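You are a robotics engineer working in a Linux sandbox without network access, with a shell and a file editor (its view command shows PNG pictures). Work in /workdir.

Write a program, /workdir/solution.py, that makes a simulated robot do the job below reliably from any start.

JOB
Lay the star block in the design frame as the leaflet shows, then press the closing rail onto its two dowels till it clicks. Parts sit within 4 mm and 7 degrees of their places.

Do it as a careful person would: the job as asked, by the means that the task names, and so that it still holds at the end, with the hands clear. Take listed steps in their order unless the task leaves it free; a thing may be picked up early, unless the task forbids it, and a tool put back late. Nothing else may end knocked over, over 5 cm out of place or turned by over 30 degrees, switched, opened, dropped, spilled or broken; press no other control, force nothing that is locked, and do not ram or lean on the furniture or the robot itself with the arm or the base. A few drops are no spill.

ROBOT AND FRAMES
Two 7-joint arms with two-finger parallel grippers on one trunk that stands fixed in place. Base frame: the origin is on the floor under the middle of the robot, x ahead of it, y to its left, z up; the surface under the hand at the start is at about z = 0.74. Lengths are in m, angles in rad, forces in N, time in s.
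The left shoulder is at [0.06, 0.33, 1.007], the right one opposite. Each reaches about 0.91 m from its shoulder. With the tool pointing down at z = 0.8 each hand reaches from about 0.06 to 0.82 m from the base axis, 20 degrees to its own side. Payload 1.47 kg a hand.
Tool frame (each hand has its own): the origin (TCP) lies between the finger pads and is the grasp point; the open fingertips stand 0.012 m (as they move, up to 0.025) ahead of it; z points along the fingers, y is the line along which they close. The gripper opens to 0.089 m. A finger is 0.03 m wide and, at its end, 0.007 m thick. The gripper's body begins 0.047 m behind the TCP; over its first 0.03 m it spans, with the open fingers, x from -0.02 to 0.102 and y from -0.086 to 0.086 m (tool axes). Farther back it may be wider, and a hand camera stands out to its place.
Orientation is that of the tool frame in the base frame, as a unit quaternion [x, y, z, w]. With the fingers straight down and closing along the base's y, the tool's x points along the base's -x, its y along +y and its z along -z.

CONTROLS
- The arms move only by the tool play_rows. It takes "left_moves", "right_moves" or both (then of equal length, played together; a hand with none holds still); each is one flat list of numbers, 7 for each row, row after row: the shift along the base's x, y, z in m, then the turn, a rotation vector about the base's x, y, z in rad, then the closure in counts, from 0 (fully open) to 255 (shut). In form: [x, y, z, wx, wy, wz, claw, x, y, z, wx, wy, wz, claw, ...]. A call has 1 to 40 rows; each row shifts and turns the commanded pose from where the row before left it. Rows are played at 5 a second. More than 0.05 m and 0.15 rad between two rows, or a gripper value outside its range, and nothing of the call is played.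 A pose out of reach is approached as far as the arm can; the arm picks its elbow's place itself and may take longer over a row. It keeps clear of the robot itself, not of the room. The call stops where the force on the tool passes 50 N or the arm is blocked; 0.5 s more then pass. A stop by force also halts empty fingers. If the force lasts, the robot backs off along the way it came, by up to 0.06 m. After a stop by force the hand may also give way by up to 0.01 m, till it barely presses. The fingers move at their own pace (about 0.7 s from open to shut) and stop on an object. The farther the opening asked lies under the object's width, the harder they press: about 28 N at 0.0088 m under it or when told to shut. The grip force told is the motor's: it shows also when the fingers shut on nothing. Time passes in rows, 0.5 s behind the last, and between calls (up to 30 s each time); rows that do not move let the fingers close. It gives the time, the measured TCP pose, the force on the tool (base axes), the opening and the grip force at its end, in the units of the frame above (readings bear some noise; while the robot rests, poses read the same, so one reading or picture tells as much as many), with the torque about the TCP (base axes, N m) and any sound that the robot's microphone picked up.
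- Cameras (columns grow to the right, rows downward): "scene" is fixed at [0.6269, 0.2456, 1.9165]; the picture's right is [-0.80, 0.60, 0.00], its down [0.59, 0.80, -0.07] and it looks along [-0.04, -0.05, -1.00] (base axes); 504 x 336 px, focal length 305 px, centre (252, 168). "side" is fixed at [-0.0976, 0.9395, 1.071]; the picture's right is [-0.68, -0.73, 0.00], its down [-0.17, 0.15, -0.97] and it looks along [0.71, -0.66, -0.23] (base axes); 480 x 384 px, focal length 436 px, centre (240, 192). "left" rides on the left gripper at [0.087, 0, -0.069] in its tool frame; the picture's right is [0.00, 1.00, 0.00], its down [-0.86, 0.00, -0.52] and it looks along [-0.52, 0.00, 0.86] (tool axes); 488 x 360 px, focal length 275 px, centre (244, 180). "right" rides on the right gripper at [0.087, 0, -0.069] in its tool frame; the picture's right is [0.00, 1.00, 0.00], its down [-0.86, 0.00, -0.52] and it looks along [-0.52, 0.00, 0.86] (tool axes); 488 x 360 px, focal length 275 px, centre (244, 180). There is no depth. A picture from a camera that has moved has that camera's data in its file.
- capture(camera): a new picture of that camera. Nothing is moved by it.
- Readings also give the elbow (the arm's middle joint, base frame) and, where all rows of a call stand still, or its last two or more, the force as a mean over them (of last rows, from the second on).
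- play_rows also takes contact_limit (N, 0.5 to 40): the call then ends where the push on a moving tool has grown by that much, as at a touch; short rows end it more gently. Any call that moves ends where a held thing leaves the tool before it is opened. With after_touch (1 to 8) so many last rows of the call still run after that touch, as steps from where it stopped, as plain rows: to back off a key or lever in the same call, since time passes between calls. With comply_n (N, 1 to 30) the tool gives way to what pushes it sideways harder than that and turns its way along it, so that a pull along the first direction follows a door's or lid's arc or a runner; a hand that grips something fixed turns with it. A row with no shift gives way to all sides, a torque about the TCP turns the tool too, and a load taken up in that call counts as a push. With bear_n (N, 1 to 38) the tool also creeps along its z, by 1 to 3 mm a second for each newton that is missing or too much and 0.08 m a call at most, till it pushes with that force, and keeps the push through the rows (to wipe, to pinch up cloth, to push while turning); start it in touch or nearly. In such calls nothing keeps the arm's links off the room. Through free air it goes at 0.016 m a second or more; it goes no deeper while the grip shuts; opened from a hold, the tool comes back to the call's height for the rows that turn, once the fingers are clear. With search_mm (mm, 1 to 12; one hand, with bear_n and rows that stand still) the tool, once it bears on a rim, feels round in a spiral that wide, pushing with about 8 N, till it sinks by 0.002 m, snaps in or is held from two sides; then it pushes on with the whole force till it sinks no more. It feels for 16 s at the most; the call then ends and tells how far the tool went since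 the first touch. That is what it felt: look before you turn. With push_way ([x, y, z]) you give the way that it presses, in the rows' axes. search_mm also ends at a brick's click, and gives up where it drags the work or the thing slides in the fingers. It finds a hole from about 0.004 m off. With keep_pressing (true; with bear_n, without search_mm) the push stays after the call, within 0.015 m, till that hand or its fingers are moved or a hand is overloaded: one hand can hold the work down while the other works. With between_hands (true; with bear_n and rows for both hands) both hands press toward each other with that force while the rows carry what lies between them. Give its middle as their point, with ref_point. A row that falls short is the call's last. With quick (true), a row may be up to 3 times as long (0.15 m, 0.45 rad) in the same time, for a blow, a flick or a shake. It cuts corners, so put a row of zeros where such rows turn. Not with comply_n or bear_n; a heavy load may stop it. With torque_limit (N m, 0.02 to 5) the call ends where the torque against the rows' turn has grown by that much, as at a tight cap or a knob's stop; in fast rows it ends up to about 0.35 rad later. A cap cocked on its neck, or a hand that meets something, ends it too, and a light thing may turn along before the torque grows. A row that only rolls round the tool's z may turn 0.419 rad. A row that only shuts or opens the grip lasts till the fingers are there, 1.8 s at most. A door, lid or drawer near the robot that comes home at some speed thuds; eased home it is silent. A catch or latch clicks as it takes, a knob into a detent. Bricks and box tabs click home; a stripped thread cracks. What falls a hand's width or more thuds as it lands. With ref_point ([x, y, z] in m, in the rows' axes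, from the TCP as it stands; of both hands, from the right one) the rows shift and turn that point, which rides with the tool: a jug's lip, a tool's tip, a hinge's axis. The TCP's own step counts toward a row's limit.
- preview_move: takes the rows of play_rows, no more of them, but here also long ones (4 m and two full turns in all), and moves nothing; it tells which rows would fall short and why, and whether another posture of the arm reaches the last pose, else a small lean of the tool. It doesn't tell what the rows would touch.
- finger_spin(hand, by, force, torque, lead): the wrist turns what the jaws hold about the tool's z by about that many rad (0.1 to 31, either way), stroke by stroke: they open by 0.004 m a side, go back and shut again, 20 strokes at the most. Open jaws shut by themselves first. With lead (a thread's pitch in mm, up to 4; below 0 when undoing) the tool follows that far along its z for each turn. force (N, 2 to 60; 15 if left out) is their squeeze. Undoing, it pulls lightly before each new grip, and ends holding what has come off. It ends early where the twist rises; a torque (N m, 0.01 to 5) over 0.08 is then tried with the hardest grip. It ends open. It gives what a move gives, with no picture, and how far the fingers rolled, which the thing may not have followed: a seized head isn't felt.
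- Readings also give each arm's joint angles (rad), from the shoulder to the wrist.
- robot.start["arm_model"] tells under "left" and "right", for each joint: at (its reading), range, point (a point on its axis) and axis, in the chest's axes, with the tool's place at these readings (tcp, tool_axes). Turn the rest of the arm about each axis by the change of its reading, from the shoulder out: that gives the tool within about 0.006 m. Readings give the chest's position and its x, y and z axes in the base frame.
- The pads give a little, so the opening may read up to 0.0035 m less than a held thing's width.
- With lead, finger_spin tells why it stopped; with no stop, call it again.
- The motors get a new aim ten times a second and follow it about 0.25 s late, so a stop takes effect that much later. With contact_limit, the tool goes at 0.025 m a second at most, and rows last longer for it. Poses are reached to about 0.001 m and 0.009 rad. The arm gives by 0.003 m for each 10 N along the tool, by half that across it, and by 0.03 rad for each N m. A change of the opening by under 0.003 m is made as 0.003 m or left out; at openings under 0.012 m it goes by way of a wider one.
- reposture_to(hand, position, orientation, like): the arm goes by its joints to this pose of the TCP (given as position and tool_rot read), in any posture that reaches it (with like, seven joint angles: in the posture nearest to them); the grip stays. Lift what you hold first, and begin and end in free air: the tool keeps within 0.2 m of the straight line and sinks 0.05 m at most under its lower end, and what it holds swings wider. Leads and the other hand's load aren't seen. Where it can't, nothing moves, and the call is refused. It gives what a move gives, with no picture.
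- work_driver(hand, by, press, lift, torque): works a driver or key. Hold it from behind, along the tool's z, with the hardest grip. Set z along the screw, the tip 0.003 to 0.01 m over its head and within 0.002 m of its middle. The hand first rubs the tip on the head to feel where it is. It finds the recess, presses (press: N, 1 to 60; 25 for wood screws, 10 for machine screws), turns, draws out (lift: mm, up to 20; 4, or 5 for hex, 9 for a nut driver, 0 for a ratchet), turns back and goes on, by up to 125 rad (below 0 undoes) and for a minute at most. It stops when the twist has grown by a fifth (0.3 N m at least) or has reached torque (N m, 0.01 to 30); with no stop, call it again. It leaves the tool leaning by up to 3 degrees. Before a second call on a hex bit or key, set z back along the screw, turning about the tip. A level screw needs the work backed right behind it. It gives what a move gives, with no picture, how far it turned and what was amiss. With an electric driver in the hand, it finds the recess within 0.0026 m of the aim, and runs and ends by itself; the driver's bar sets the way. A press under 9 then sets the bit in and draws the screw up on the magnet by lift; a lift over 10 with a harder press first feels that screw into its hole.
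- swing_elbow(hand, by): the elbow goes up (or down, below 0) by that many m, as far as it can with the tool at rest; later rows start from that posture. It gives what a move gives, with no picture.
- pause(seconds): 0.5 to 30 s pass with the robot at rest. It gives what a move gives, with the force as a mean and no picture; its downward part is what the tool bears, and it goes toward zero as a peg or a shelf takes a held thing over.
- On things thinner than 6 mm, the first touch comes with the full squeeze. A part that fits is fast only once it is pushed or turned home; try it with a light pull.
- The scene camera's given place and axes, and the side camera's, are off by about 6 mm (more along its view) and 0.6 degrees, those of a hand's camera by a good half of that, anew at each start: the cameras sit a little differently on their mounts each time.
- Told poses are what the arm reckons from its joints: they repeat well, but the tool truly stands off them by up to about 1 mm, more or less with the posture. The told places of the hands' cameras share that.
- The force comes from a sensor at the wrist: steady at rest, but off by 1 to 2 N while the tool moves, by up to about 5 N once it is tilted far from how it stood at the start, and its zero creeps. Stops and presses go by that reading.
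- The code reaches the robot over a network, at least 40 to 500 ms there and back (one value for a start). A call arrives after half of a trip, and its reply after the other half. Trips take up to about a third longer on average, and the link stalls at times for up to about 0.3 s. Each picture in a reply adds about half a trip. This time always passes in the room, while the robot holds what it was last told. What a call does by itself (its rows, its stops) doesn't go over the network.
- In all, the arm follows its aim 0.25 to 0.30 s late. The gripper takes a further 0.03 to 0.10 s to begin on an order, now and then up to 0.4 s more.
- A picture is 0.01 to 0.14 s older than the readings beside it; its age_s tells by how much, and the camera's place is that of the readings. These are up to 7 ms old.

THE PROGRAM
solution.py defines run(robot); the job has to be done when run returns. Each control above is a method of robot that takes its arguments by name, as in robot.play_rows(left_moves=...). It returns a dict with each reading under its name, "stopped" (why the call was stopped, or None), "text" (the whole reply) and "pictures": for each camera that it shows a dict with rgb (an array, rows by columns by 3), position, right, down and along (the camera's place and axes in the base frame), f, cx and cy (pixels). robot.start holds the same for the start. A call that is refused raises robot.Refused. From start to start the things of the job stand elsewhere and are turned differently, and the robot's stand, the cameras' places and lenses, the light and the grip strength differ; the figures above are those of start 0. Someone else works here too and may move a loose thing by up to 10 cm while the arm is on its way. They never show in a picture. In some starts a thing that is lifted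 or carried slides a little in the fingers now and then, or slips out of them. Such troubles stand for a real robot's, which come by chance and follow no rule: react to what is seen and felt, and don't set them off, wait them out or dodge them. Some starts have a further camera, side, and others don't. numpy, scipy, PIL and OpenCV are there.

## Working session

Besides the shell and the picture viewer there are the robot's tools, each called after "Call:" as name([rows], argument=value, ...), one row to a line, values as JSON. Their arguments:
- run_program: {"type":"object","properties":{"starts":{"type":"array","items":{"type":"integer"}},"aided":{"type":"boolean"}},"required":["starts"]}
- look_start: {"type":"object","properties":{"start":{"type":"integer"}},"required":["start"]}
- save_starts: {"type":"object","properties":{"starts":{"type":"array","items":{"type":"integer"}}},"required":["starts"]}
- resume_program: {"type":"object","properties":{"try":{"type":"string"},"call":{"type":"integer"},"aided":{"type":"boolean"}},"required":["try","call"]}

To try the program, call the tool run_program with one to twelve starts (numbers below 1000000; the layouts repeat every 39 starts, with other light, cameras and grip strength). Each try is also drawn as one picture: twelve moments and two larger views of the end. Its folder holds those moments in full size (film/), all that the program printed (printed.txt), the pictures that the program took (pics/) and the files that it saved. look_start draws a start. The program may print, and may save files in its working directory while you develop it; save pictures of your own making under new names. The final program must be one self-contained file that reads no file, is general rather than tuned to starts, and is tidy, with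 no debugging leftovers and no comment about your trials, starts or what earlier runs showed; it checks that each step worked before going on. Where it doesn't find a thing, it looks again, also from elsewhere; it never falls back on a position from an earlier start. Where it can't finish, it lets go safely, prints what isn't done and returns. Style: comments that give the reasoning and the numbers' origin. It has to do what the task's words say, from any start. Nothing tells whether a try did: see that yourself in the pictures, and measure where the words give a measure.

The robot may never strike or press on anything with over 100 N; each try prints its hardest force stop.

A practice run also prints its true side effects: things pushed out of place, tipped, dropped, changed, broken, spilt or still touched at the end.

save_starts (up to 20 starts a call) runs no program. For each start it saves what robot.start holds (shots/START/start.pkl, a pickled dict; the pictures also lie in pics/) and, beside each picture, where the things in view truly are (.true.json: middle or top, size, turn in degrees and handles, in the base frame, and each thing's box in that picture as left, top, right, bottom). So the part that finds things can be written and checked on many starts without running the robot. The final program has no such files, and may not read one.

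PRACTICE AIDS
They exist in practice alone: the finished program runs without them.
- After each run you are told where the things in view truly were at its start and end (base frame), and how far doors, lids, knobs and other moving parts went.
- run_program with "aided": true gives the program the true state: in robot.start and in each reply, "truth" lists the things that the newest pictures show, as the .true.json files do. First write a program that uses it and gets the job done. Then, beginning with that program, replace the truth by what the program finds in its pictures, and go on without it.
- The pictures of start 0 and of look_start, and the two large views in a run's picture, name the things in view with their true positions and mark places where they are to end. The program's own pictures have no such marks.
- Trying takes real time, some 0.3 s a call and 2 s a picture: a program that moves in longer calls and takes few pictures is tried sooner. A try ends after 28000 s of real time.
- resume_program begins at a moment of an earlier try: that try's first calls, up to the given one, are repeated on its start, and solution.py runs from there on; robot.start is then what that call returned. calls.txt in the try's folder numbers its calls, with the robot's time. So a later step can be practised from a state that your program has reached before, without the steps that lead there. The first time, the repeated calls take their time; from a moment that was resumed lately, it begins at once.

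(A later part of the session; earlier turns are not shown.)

View /workdir/v/a.png

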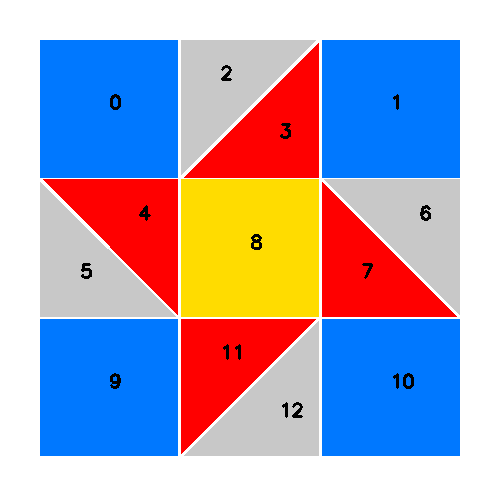

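```bash
cd /workdir && ls && cat src/a_head.py src/b_shapes.py
```

```text
base.py
cs.py
dv.py
e.py
g1.py
g2.py
kin.py
lf.py
m0.npy
mont.py
mounts.pkl
pics
rows.pkl
rs.py
runs
shots
solution.py
src
st.py
start0
t1.py
t2.py
t3.py
t4.py
t5.py
t6.py
t7.py
t8.py
t9.py
v
vis0.py
import cv2
import numpy as np
from scipy.optimize import least_squares
from scipy.spatial.transform import Rotation

MM, DEG = 1e-3, np.pi / 180
UP = np.array([0.0, 0.0, 1.0])
TABLE_Z = 0.74


# ---------------------------------------------------------------- geometry

def wrap(angle):
    return (angle + np.pi) % (2 * np.pi) - np.pi


def unit(v):
    return v / np.linalg.norm(v)


def rot(vector):
    return cv2.Rodrigues(np.array(vector, float))[0]


def rot_z(angle):
    return rot([0, 0, angle])


def rotvec(matrix):
    return Rotation.from_matrix(matrix).as_rotvec()


class Pose:
    """A rigid placing: pose(points) maps points, pose * other chains two."""

    def __init__(self, p=(0, 0, 0), R=None):
        self.p = np.array(p, float)
        self.R = np.eye(3) if R is None else R

    def __call__(self, points):
        return np.asarray(points) @ self.R.T + self.p

    def __mul__(self, other):
        return Pose(self(other.p), self.R @ other.R)

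    def inv(self):
        return Pose(-self.R.T @ self.p, self.R.T)

    def shifted(self, by):
        return Pose(self.p + by, self.R)

    def raised(self, by):
        return self.shifted(by * UP)

    def backed(self, by):
        """A tool pose drawn back along its fingers."""
        return self.shifted(-by * self.R[:, 2])

    def near(self, other, shift, turn):
        return np.linalg.norm(self.p - other.p) < shift and np.linalg.norm(rotvec(self.R @ other.R.T)) < turn

    @property
    def yaw(self):
        """Heading of the x axis once the z axis is swung upright (or straight down)."""
        R, sign = self.R, np.sign(self.R[2, 2])
        return np.arctan2(R[1, 0] - sign * R[0, 1], R[0, 0] + sign * R[1, 1])

    @property
    def tilt(self):
        return np.arccos(min(1.0, abs(self.R[2, 2])))


def flat(x, y, z, yaw):
    return Pose([x, y, z], rot_z(yaw))


# The hand camera in the tool frame, as given: its axes are right, down and along,
# and it looks 31 degrees back toward the fingers.
CAMERA_PITCH = np.arctan2(0.5157, 0.8568)
CAMERA = Pose([0.087, 0, -0.069], rot([0, -CAMERA_PITCH, 0]) @ rot_z(np.pi / 2))
DEBUG = False


# ---------------------------------------------------------------- the kit

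def rect(x0, x1, y0, y1):
    return np.array([[x0, y0], [x1, y0], [x1, y1], [x0, y1]], float)


def disc(radius, x=0.0, y=0.0, sides=16):
    """A polygon whose sides touch the circle."""
    a = np.arange(sides) * 2 * np.pi / sides
    return [x, y] + radius / np.cos(np.pi / sides) * np.c_[np.cos(a), np.sin(a)]


def outward(polygon):
    """Unit normals of the sides of an anticlockwise polygon."""
    e = np.roll(polygon, -1, 0) - polygon
    return np.c_[e[:, 1], -e[:, 0]] / np.linalg.norm(e, axis=1)[:, None]


def beyond(polygon, points):
    """How far points lie outside a convex polygon's nearest side (below 0: inside)."""
    n = outward(polygon)
    return (points @ n.T - (n * polygon).sum(1)).max(-1)


def at_height(points, z):
    return np.c_[points, np.full(len(points), z)]


class Prism:
    """A convex polygon drawn out from z0 to z1, kept as half spaces."""

    def __init__(self, polygon, z0, z1):
        self.polygon, self.z0, self.z1 = polygon, z0, z1
        n = outward(polygon)
        self.normals = np.r_[at_height(n, 0), [UP, -UP]]
        self.offsets = np.r_[(n * polygon).sum(1), z1, -z0]
        self.corners = np.r_[at_height(polygon, z0), at_height(polygon, z1)]

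    def distance(self, points):
        return (points @ self.normals.T - self.offsets).max(-1)

    def hides(self, points, eye, margin):
        """Which sight lines from the points to the eye pass through the grown prism."""
        gap = points @ self.normals.T - self.offsets - margin
        rate = (eye - points) @ self.normals.T
        t = -gap / np.where(np.abs(rate) < 1e-12, 1e-12, rate)
        return np.where(rate < 0, t, 0).max(1).clip(0) < np.where(rate >= 0, t, 1).min(1).clip(None, 1)


class Shape:
    """Prisms, with sample points along the edges that a camera may see.

    The first prism is the body; its top face has the thing's colour. Each
    sample has a point, a direction, its side face's normal, and `rise`: the
    height from it to that face's other edge (0 for a printed line).
    """

    def __init__(self, prisms, symmetry=1, spacing=3 * MM, lines=()):
        self.prisms, self.symmetry = prisms, symmetry
        self.outline, self.top = prisms[0].polygon, prisms[0].z1
        self.radius = np.linalg.norm(self.outline, axis=1).max()
        self.pivot = 0.75 * prisms[-1].z1 * UP   # where the fingers hold it
        rows = []
        for index, prism in enumerate(prisms):
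            height = prism.z1 - prism.z0
            for a, b, n in zip(prism.polygon, np.roll(prism.polygon, -1, 0), outward(prism.polygon)):
                for z, rise in ((prism.z1, -height), (prism.z0, height)):
                    for xy in self.along(a, b, spacing):
                        probe = np.r_[xy + n * MM, z + np.sign(rise) * MM]
                        if all(other.distance(probe) > 0 for other in prisms):   # no joint
                            rows.append([*xy, z, *unit(b - a), 0, *n, 0, rise, index])
        for a, b in np.array(lines).reshape(-1, 2, 2):
            rows += [[*xy, self.top, *unit(b - a), 0, 0, 0, 0, 0, -1] for xy in self.along(a, b, spacing)]
        rows = np.array(rows)
        self.points, self.directions, self.normals = rows[:, 0:3], rows[:, 3:6], rows[:, 6:9]
        self.rise, self.on_body = rows[:, 9], rows[:, 10] == 0
        grid = np.mgrid[-self.radius:self.radius:spacing, -self.radius:self.radius:spacing].reshape(2, -1).T
        self.face = at_height(grid[beyond(self.outline, grid) < -2.5 * MM], self.top)

    def hides(self, points, eye, margin):
        return np.any([prism.hides(points, eye, margin) for prism in self.prisms], 0)

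    def distance(self, points):
        return np.min([prism.distance(points) for prism in self.prisms], 0)

    def turns(self, pose):
        """The poses in which the shape looks the same."""
        return [pose * flat(0, 0, 0, 2 * np.pi * k / self.symmetry) for k in range(self.symmetry)]

    def turned_like(self, pose, other):
        return min(self.turns(pose), key=lambda turn: abs(wrap(turn.yaw - other.yaw)))

    @staticmethod
    def along(a, b, spacing):
        """Points along a side that stay clear of its corners."""
        count = min(int(np.linalg.norm(b - a) / spacing) - 1, 30)
        shares = np.arange(1, count + 1) / (count + 1) if count > 0 else np.array([0.5])
        return a + shares[:, None] * (b - a)


# Sizes of the kit, measured from close pictures of it. A patch's origin is
# under its knob, which stands at the square's middle or the triangle's incentre.
PATCH_THICK, KNOB_TOP, KNOB_RADIUS = 6 * MM, 23 * MM, 7 * MM
KNOB = Prism(disc(KNOB_RADIUS), PATCH_THICK, KNOB_TOP)
HALF, LEG = 31.05 * MM, 61 * MM
INRADIUS = LEG * (1 - 0.5 ** 0.5)
SQUARE = Shape([Prism(rect(-HALF, HALF, -HALF, HALF), 0, PATCH_THICK), KNOB], 4)
TRIANGLE = Shape([Prism(np.array([[0, 0], [LEG, 0], [0, LEG]]) - INRADIUS, 0, PATCH_THICK), KNOB])
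RAIL_HALF, RAIL_WIDTH, RAIL_HEIGHT = 115.8 * MM, 19.7 * MM, 15.8 * MM
RAIL = Shape([Prism(rect(-RAIL_HALF, RAIL_HALF, -RAIL_WIDTH / 2, RAIL_WIDTH / 2), 0, RAIL_HEIGHT)], 2)

# The frame's origin is the middle of its floor; x points away from the open side.
CELL, INNER, OUTER = 63.6 * MM, 96.1 * MM, 115.8 * MM
FLOOR_HEIGHT, WALL_HEIGHT = 19 * MM, 8 * MM
DOWEL_X, DOWEL_Y, DOWEL_RADIUS, DOWEL_HEIGHT = -105.7 * MM, 85 * MM, 4 * MM, 12 * MM
FLOOR_Z = TABLE_Z + FLOOR_HEIGHT
DOWEL_TOPS = np.array([[DOWEL_X, y, DOWEL_HEIGHT] for y in (DOWEL_Y, -DOWEL_Y)])
WALLS = [rect(INNER, OUTER, -OUTER, OUTER), rect(-95.7 * MM, INNER, INNER, OUTER),
         rect(-95.7 * MM, INNER, -OUTER, -INNER)]
FRAME = Shape(
    [Prism(rect(-95.7 * MM, INNER, -INNER, INNER), -0.5 * MM, 0),
     Prism(rect(-OUTER, OUTER, -OUTER, OUTER), -FLOOR_HEIGHT, -0.2 * MM)]
    + [Prism(wall, 0, WALL_HEIGHT) for wall in WALLS]
    + [Prism(disc(DOWEL_RADIUS, DOWEL_X, y, 12), 0, DOWEL_HEIGHT) for y in (DOWEL_Y, -DOWEL_Y)],
    spacing=5 * MM,
    lines=[np.array([[-INNER, s], [INNER, s]])[:, ::k] for s in (CELL / 2, -CELL / 2) for k in (1, -1)])

# The leaflet leans back on a wedge. Its origin is the middle of its foot, with x into it;
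# the wedge is a prism along y, so LEAFLET_AXES stands it on the table.
LEAFLET_HALF, LEAFLET_DEPTH, LEAFLET_HEIGHT = 0.21, 0.193, 0.265
LEAFLET_SLOPE = np.arctan2(LEAFLET_HEIGHT, LEAFLET_DEPTH)
LEAFLET = Shape([Prism(np.array([[0, 0], [LEAFLET_DEPTH, 0], [LEAFLET_DEPTH, LEAFLET_HEIGHT]]),
                       -LEAFLET_HALF, LEAFLET_HALF)], spacing=0.05)
LEAFLET_AXES = Pose(R=rot([np.pi / 2, 0, 0]))

SHAPES = {"blue": SQUARE, "yellow": SQUARE, "red": TRIANGLE, "white": TRIANGLE,
          "rail": RAIL, "frame": FRAME}


def star_block():
    """The leaflet's steps in their order, as (kind, pose in the frame): far row, middle row, near row.

    Cells count from -1 to 1, away from the open side and to the left. A split cell is
    given by the corner that holds its red triangle's right angle; the white one is opposite.
    """
    red_corners = {(1, 0): (-1, -1), (0, 1): (1, -1), (0, -1): (-1, 1), (-1, 0): (1, 1)}
    slots = []
    for row in (1, 0, -1):
        for column in (1, -1, 0):   # the middle one last: it then has the whole row's slack
            # About 1 mm toward the walls leaves room for what comes later, the rail too.
            x, y = row * CELL + (0.8 - 0.3 * row) * MM, column * (CELL + 0.4 * MM)
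            if (row, column) not in red_corners:
                slots.append(("blue" if row else "yellow", flat(x, y, 0, 0)))
                continue
            red = np.array(red_corners[row, column])
            for kind, corner in sorted((("red", red), ("white", -red)), key=lambda half: -half[1][0]):
                knob = [x, y] + corner * (HALF - INRADIUS)
                slots.append((kind, flat(*knob, 0, np.arctan2(-corner[1], -corner[0]) - np.pi / 4)))
    return slots


SLOTS = star_block()
RAIL_PLACE = flat(DOWEL_X, 0, 0, np.pi / 2)


def gaps(polygon, other, shifts):
    """The gap between two convex polygons, for each shift of the first (below 0: overlap)."""
    def widest(a, b, by):
        n = outward(a)
        return ((b @ n.T).min(0) - (n * a).sum(1) + by @ n.T).max(1)
    return np.maximum(widest(other, polygon, shifts), widest(polygon, other, -shifts))


def footprint(shape, pose):
    return pose(at_height(shape.outline, 0))[:, :2]
```

```bash
cd /workdir && cat src/c_vision.py
```

```text
# ---------------------------------------------------------------- pictures

def ramp(x, zero, one):
    return np.clip((x - zero) / (one - zero), 0, 1)


def band(x, low, high, soft):
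    return ramp(x, low - soft, low + soft) * ramp(x, high + soft, high - soft)


# Likeness (0 to 1) of a pixel to each material, from its warmth (log R/B),
# greenness (log G over the mean of R and B) and log brightness, all taken
# relative to the table top, which cancels the camera's cast and exposure.
# The limits lie midway between materials; white is nearest to the grey felt.
COLOURS = {
    "blue": lambda w, g, b: ramp(w, -0.39, -0.52),
    "yellow": lambda w, g, b: ramp(w, 0.40, 0.65) * ramp(g, 0.04, 0.14),
    "red": lambda w, g, b: ramp(g, -0.085, -0.15),
    "white": lambda w, g, b: (ramp(w + 0.1 * b, -0.35, -0.30) * ramp(w, -0.07, -0.15)
                              * band(g, -0.08, 0.0, 0.02) * ramp(b, -1.0, -0.8)),
    "rail": lambda w, g, b: band(w, 0.075, 0.55, 0.04) * band(g, -0.03, 0.12, 0.015),
    "frame": lambda w, g, b: ramp(w, 0.0, 0.08) * band(g, -0.12, -0.025, 0.015) * ramp(b, -0.2, -0.35),
    "table": lambda w, g, b: band(w, -0.08, 0.07, 0.02) * band(g, -0.035, 0.035, 0.01) * ramp(b, -0.6, -0.4),
}
WOOD = "rail"   # the knobs and dowels are of the rail's wood


def fingertip(opening):
    """The tips ride on 55 mm links: 25 mm ahead of the TCP at 18 mm opening, 12 mm at full."""
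    return np.sqrt(0.055 ** 2 - (opening / 2 - 0.009) ** 2) - 0.030


def finger_prisms(opening):
    """Each finger's end, its thicker root and its linkage, in the tool frame."""
    prisms = []
    for side in (1, -1):
        for back, thick, half in ((0, 7 * MM, 15 * MM), (19 * MM, 12 * MM, 16 * MM), (48 * MM, 26 * MM, 19 * MM)):
            y0, y1 = sorted((side * opening / 2, side * (opening / 2 + thick)))
            prisms.append(Prism(rect(-half, half, y0, y1), -0.07, fingertip(opening) - back))
    return prisms


class View:
    """One picture of a hand camera, with the camera's and the tool's pose."""

    def __init__(self, picture, mount, opening, table_colour=None):
        self.rgb = picture["rgb"].astype(np.float32)
        self.f = picture["f"]
        self.centre = np.array([picture["cx"], picture["cy"]]) - 0.5   # in array indices
        u, _, vt = np.linalg.svd(np.array([picture[k] for k in ("right", "down", "along")]).T)
        self.told = Pose(picture["position"], u @ vt)
        self.tool = self.told * CAMERA.inv()
        self.camera = self.told * mount
        self.clear = np.ones(self.rgb.shape[:2], np.float32)   # 0 on the fingers
        for prism in finger_prisms(opening):
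            hull = cv2.convexHull(self.project(self.tool(prism.corners)).round().astype(np.int32))
            cv2.fillConvexPoly(self.clear, hull, 0)
        self.clear = cv2.erode(self.clear, np.ones((9, 9)))
        log = np.log(cv2.GaussianBlur(self.rgb, (0, 0), 0.8) + 4)
        tone = np.dstack([log[..., 0] - log[..., 2], log[..., 1] - log[..., ::2].mean(2), log.mean(2)])
        self.table_colour = self.find_table_colour(tone, table_colour)
        self.tone = tone - self.table_colour
        self.maps = {}

    @staticmethod
    def find_table_colour(tone, known):
        """The commonest beige; once that is known, only beige close to it counts."""
        pixels = tone[::3, ::3].reshape(-1, 3)
        pixels = pixels[pixels[:, 2] > 4.3]
        if known is None:
            beige = pixels[(np.abs(pixels[:, 0] - 0.3) < 0.17) & (np.abs(pixels[:, 1] - 0.04) < 0.07)]
            known = np.median(beige if len(beige) else pixels, 0)
        for _ in range(2):
            like = pixels[(np.abs(pixels[:, :2] - known[:2]) < [0.05, 0.025]).all(1)]
            if len(like) > 600:
                known = np.r_[np.median(like[:, :2], 0), np.percentile(like[:, 2], 60)]
        return known

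    def project(self, points):
        q = (points - self.camera.p) @ self.camera.R
        return self.centre + self.f * q[..., :2] / np.maximum(q[..., 2:], 1e-3)

    def pixels_per_metre(self, point):
        return self.f / np.linalg.norm(point - self.camera.p)

    @staticmethod
    def sample(image, uv):
        """An image's values at pixels; 0 outside it."""
        values = cv2.remap(image, uv.reshape(len(uv), -1, 2).astype(np.float32), None, cv2.INTER_LINEAR)
        return values.reshape(uv.shape[:-1] + image.shape[2:])

    def colour(self, kind, uv):
        """From +1 (of that colour) to -1 (not); 0 on the fingers and outside the picture."""
        if kind not in self.maps:
            likeness = COLOURS[kind](*self.tone.transpose(2, 0, 1))
            self.maps[kind] = ((2 * likeness - 1) * self.clear).astype(np.float32)
        return self.sample(self.maps[kind], uv)

    def sees(self, points, others=()):
        """Which points are in the picture and not behind the fingers or the (shape, pose) others."""
        uv = self.project(points)
        seen = ((uv > 3) & (uv < np.array(self.rgb.shape[1::-1]) - 4)).all(1)
        seen[seen] = self.clear[tuple(uv[seen].round().astype(int).T[::-1])] > 0
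        for shape, pose in others:
            back = pose.inv()
            seen[seen] = ~shape.hides(back(points[seen]), back(self.camera.p), 0.6 * MM)
        return seen

    def likeness(self, kind, points, others=()):
        """The mean likeness (0 to 1) to a colour of those points that show."""
        points = points[self.sees(points, others)]
        return 0.5 + self.colour(kind, self.project(points)).mean() / 2 if len(points) else 0.0


# ---------------------------------------------------------------- fitting shapes to edges

class Edges:
    """The samples of a shape that show in a view, and searches across them.

    For a search by colour these are the samples on the outline, otherwise all.
    A side face under 2.5 px wide blurs its two edges into one, which counts less.
    """

    def __init__(self, view, shape, pose, others, outline):
        eye = pose.inv()(view.camera.p)
        sight = eye - shape.points
        side = (sight * shape.normals).sum(1) / (sight ** 2).sum(1) * np.abs(shape.rise) * view.f
        if outline:
            chosen = np.where(side > 0, shape.rise > 0, shape.rise < 0)
        else:
            chosen = (shape.rise <= 0) | (side > 2.5)
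        thin = (side > 0.6) & (side <= 2.5) & (not outline)
        chosen &= view.sees(pose(shape.points), others)
        chosen[chosen] = ~shape.hides(shape.points[chosen], eye, -0.3 * MM)
        self.view, self.weights = view, np.where(thin, 0.15, 1.0)[chosen]
        self.points = (shape.points + np.outer(thin * shape.rise / 2, UP))[chosen]
        self.on_body, self.line = shape.on_body[chosen], shape.rise[chosen] == 0
        self.uv = view.project(pose(self.points))
        self.along = view.project(pose(self.points + 1.2 * MM * shape.directions[chosen])) - self.uv
        # An anticlockwise outline runs clockwise in the picture, so this points outward.
        self.across = self.along[:, ::-1] * [-1, 1] / (np.linalg.norm(self.along, axis=1)[:, None] + 1e-9)

    def strips(self, half):
        """Offsets of up to half px across each sample, and the pixels of a strip along them."""
        steps = np.arange(-int(2 * half), int(2 * half) + 1) / 2
        return steps, (self.uv[:, None, None] + self.across[:, None, None] * steps[:, None, None]
                       + self.along[:, None, None] * np.linspace(-1, 1, 5)[:, None])

    def colour_ends(self, kind, reach):
        """Offsets that leave the most of the colour inside; prints on the cloth don't upset this."""
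        steps, grid = self.strips(reach)
        own, wood = self.view.colour(kind, grid).mean(2), self.view.colour(WOOD, grid).mean(2)
        profile = np.where(self.on_body[:, None], np.maximum(own, 0.35 * wood - 0.65), wood)
        inside = np.cumsum(profile, 1) - 0.1 * np.abs(steps)
        return steps[inside.argmax(1)] + 0.25, np.ones(len(inside), bool)

    def contrast_peaks(self, reach):
        """Offsets of the nearest strong step, or dark line, and whether there is one."""
        steps, grid = self.strips(reach + 3)
        profile = self.view.sample(self.view.rgb, grid).mean(2)
        score = np.pad(np.linalg.norm(profile[:, 4:] - profile[:, :-4], axis=2), ((0, 0), (2, 2)))
        light = profile[self.line].sum(2)
        score[self.line] = np.pad(np.minimum(light[:, 6:], light[:, :-6]) - light[:, 3:-3], ((0, 0), (3, 3)))
        peak = (score >= np.roll(score, 1, 1)) & (score > np.roll(score, -1, 1)) & (np.abs(steps) <= reach)
        best = (score * peak * np.exp(-0.5 * (steps / reach) ** 2)).argmax(1).clip(1, len(steps) - 2)
        k = np.arange(len(best))
        a, b, c = score[k, best - 1], score[k, best], score[k, best + 1]
        # The parabola through three scores places the peak; 9 grey levels stand above the grain.
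        return steps[best] + 0.25 * (a - c) / np.minimum(a - 2 * b + c, -1e-6), peak[k, best] & (b > 9)

    def errors(self, points, offsets):
        """Distances (px) of points from the edges at these offsets, and their gradients by the points."""
        view = self.view
        q = (points - view.camera.p) @ view.camera.R
        slope = np.c_[self.across, -(self.across * q[:, :2]).sum(1) / q[:, 2]] * view.f / q[:, 2:]
        return ((view.project(points) - self.uv) * self.across).sum(1) - offsets, slope @ view.camera.R.T


class Fit:
    """A thing's pose in a picture, and how well the picture bears it out (each 0 to 1).

    share: how much of its top face shows; colour: of that face; support: edges that
    agree; outline: where its colour ends as it should; mark: its knob, or the rail's end.
    """

    def __init__(self, view, kind, pose, others):
        shape = SHAPES[kind]
        self.view, self.kind, self.pose = view, kind, pose
        edges, rim = (Edges(view, shape, pose, others, outline) for outline in (False, True))
        self.points = edges.points
        self.share = view.sees(pose(shape.face), others).mean()
        self.colour = view.likeness(kind, pose(shape.face), [(shape, pose.shifted(-MM * pose.R[:, 2])), *others])
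        self.support = self.outline = self.mark = 0.0
        if len(edges.points) >= 8:
            offsets, found = edges.contrast_peaks(2.0)
            self.support = np.average(found * np.exp(-0.5 * (offsets / 0.8) ** 2), weights=edges.weights)
        if shape is not FRAME and rim.on_body.sum() >= 8:
            agree = np.abs(rim.colour_ends(kind, 7.0)[0]) < 1.8 + 0.6 * MM * view.pixels_per_metre(pose.p)
            self.outline = agree.mean()
            ends = np.abs(rim.points[:, 0]) > RAIL_HALF - MM
            self.mark = (agree[ends].sum() / max(ends.sum(), 4) if shape is RAIL else
                         view.likeness(WOOD, pose(at_height(disc(3 * MM), KNOB_TOP)), others))
        self.score = self.support + self.outline

    def __repr__(self):
        return "%s %s yaw %.1f tilt %.1f sup %.2f out %.2f col %.2f mark %.2f share %.2f n %d" % (
            self.kind, (self.pose.p * 1e3).round(1), self.pose.yaw / DEG, self.pose.tilt / DEG,
            self.support, self.outline, self.colour, self.mark, self.share, len(self.points))


def fit(view, kind, guess, spread, others=(), reach=8 * MM, axes=np.eye(3)):
    """Moves a shape from a guess, up to about reach off, until its edges lie on the picture's.

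    spread says how far it may well lie from the guess: three shifts (mm) and
    three turns (degrees) along the axes. Colour draws it near, contrast places it.
    """
    shape, pose = SHAPES[kind], guess
    stiffness = np.kron(np.eye(2), axes.T) / (np.array(spread) * np.repeat([MM, DEG], 3))[:, None]
    stiffness = stiffness.T @ stiffness
    stages = [(reach * share, kind != "frame") for share in (1, 1, 0.8, 0.6, 0.4)]
    for stage_reach, by_colour in stages + [(MM, False), (0.0, False)]:
        edges = Edges(view, shape, pose, others, by_colour)
        if len(edges.points) < 8:
            break
        pixels = max(3.0 if by_colour else 2.0, stage_reach * view.pixels_per_metre(pose.p))
        offsets, found = edges.colour_ends(kind, pixels) if by_colour else edges.contrast_peaks(pixels)
        scale = 0.3 * pixels   # errors beyond this count less and less
        for _ in range(3):
            points, pivot = pose(edges.points), pose(shape.pivot)
            errors, slope = edges.errors(points, offsets)
            weights = found * edges.weights / (1 + (errors / scale) ** 2) / (1.5 * scale) ** 2
            J = np.c_[slope, np.cross(points - pivot, slope)]
            off = np.r_[pivot - guess(shape.pivot), rotvec(pose.R @ guess.R.T)]
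            step = -np.linalg.solve(J.T @ (J * weights[:, None]) + stiffness, J.T @ (weights * errors) + stiffness @ off)
            R = rot(step[3:]) @ pose.R
            pose = Pose(pivot + step[:3] - R @ shape.pivot, R)
    return Fit(view, kind, pose, others)


def best_fit(view, kind, guesses, *details, **options):
    """Tries guesses in turn until the picture bears one out well."""
    fits = []
    for guess in guesses:
        fits.append(fit(view, kind, guess, *details, **options))
        if fits[-1].support > 0.8 and (kind == "frame" or fits[-1].outline > 0.8):
            break
    return max(fits, key=lambda f: f.score)


def ring(radius):
    """No offset, then six level offsets all round."""
    return np.r_[np.zeros((1, 3)), at_height(disc(radius, sides=6), 0)]


def fit_frame(view, guess, others=(), spread=(4, 4, 4, 0.4, 0.4, 2)):
    return best_fit(view, "frame", [guess.shifted(d) for d in ring(5 * MM)], spread, others, 3 * MM)


def fit_loose(view, kind, guess, others=()):
    """A loose thing lies flat, or leans on a board's edge; then one corner of a triangle is like another."""
    guesses = [guess] + [Pose(guess.p, rot(turn) @ guess.R) for turn in ring(15 * DEG)[1:]]
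    if SHAPES[kind] is TRIANGLE:
        guesses += [guess * flat(0, 0, 0, turn) for turn in (135 * DEG, -135 * DEG)]
    return best_fit(view, kind, guesses, (30, 30, 4, 10, 10, 30), others)


def fit_held(view, kind, guess):
    """The flat pads fix a held thing across them, but it may slide and turn between them."""
    across, upright = view.tool.R[:, 1], guess.R[:, 2]
    axes = np.c_[unit(np.cross(across, upright)), across, upright]
    pivot = SHAPES[kind].pivot
    turns = [rot(axes @ turn * 18 * DEG) @ guess.R for turn in ([0, 0, 0], [0, 0, 1], [0, 0, -1], [0, 1, 0], [0, -1, 0])]
    guesses = [Pose(guess(pivot) - R @ pivot, R) for R in turns]
    spread = (5, 0.5, 1.5, 0.5, 3, 0.5) if kind == "rail" else (3, 0.5, 2, 1, 6, 8)
    return best_fit(view, kind, guesses[:1] if kind == "rail" else guesses, spread, reach=6 * MM, axes=axes)


def camera_mount(fits):
    """The camera's true pose on its told one: that under which all views agree on the frame.

    Gives it with the frame's pose and the worst disagreement that is left.
    """
    def errors(x):
        mount, frame, gaps = Pose(x[:3], rot(x[3:6])), flat(*x[6:]), []
        for f in fits:
            points = f.points[np.linspace(0, len(f.points) - 1, 20).astype(int)]
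            seen = f.view.told * mount * f.view.camera.inv() * f.pose
            gaps += list((seen(points) - frame(points)).ravel() / (3 * MM))
        # The mount is off by about 4 mm and 0.4 degrees, and the table's height is given.
        return np.r_[gaps, x[:3] / (4 * MM), x[3:6] / (0.4 * DEG), (x[8] - FLOOR_Z) / (1.5 * MM)]

    first = fits[0].pose
    result = least_squares(errors, np.r_[np.zeros(6), first.p, first.yaw], x_scale=MM)
    return Pose(result.x[:3], rot(result.x[3:6])), flat(*result.x[6:]), 3 * MM * np.abs(result.fun[:-7]).max()


# ---------------------------------------------------------------- searching the table

PIXEL = 2 * MM   # of the top-down maps


def square_grid(half):
    steps = np.arange(-int(half / PIXEL), int(half / PIXEL) + 1) * PIXEL
    return np.dstack(np.meshgrid(steps, steps, indexing="ij"))


def matches(view, kind, middle, half, template, radius, yaws):
    """Lays a colour's map on the level plane through middle and gives the best places in it.

    template(points) gives where the colour is and where it is not, about a place.
    """
    xy = square_grid(half) + middle[:2]
    image = view.colour(kind, view.project(at_height(xy.reshape(-1, 2), middle[2])).reshape(xy.shape)) / 2
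    if image.clip(0).sum() < 25:
        return []
    scores = []
    for yaw in yaws:
        inside, around = template(square_grid(radius) @ rot_z(yaw)[:2, :2])
        kernel = (inside / inside.sum() - around / around.sum()).astype(np.float32)
        scores.append(cv2.filter2D(image, -1, kernel))
    best, which = np.max(scores, 0), np.argmax(scores, 0)
    peaks = np.argwhere((best > 0.3) & (best == cv2.dilate(best, np.ones((21, 21)))))
    peaks = sorted(map(tuple, peaks), key=lambda ij: -best[ij])
    return [flat(*xy[ij], middle[2], yaws[which[ij]]) for ij in peaks]


def plausible(found):
    """Outline, colour and, on a patch, the wooden knob must all be there: the quilt has none."""
    lies = found.pose.tilt < 50 * DEG and -0.01 < found.pose.p[2] - TABLE_Z < 0.045
    pure = found.colour > (0.9 if found.kind == "rail" else 0.75)   # a board's rim is of the same wood
    return lies and pure and found.share > 0.55 and found.score > 1.4 and found.mark > 0.35


def find_things(view, kind, middle, half, frame, others=()):
    """All things of a kind that lie within half (m) of middle in this view, the clearest first."""
    shape = SHAPES[kind]

    def template(points):
        out = beyond(shape.outline, points)
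        return ramp(out, 0, -2 * MM), band(out, 3 * MM, 9 * MM, MM)

    def resting(top):
        """The pose under a top face; over the frame, the same sight line ends higher."""
        sight = top.p - view.camera.p
        higher = top.shifted(sight / sight[2] * FLOOR_HEIGHT)
        return (higher if np.abs(frame.inv()(higher.p)[:2]).max() < OUTER else top).raised(-shape.top)

    level = np.r_[middle[:2], TABLE_Z + 4 * MM + shape.top]   # between the table and the 8 mm boards
    yaws = np.arange(0, 360 / shape.symmetry, 3 if shape is RAIL else 10) * DEG
    places = [place for place in map(resting, matches(view, kind, level, half, template, shape.radius + 0.012, yaws))
              if view.likeness(kind, place(shape.face)) > 0.55 and view.sees(place(shape.face), others).mean() > 0.5]
    fits = [fit_loose(view, kind, place, others) for place in places[:8]]
    things = []
    for found in sorted(filter(plausible, fits), key=lambda f: -f.score - f.colour):
        if all(np.linalg.norm(found.pose.p - t.pose.p) > 0.6 * shape.radius for t in things):
            things.append(found)
    return things


def find_frame(view, middle, half, others=()):
    """The frame is a brown ring; the side with the two pale dowels is the open one."""
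    def template(points):
        out = np.abs(points).max(-1)
        return band(out, INNER, OUTER, MM), band(out, 0.08, 0.09, MM) + band(out, 0.124, 0.134, MM)

    top = np.r_[middle[:2], FLOOR_Z + WALL_HEIGHT / 2]
    for place in matches(view, "frame", top, half, template, 0.19, np.arange(0, 90, 2) * DEG)[:1]:
        turns = [flat(*place.p[:2], FLOOR_Z, place.yaw + k * np.pi / 2) for k in range(4)]
        fits = [fit_frame(view, guess, others) for guess in turns]
        return max(fits, key=lambda f: f.support + 0.1 * view.likeness(WOOD, f.pose(DOWEL_TOPS)))
    return None


def find_leaflet(views, frame):
    """The leaflet's footprint behind the frame: white paper rises from its foot, and
    at its sides some view shows bare table just outside it, but none just inside."""
    def foot(inset):
        return at_height(np.c_[np.full(20, inset), np.linspace(-0.19, 0.19, 20)], 0)

    def sides(inset):
        return np.array([[x, s * (LEAFLET_HALF - inset), 0] for x in np.linspace(0.01, 0.12, 12) for s in (1, -1)])

    def shown(kind, points):
        return np.array([view.colour(kind, view.project(places[:, None] + points)) for view in views])

    step = 7 * MM
    places, best = frame(at_height(np.mgrid[0.08:0.36:step, -0.15:0.15:step].reshape(2, -1).T, -FLOOR_HEIGHT)), []
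    for yaw in frame.yaw + np.arange(-24, 25, 3) * DEG:
        turn = rot_z(yaw).T
        score = sum(sign * (shown("white", foot(sign * step) @ turn).sum((0, 2))
                            - shown("table", sides(sign * step) @ turn).max(0).sum(1)) for sign in (1, -1))
        best.append((score.max(), flat(*places[score.argmax()], yaw)))
    return max(best, key=lambda pair: pair[0])[1]
```

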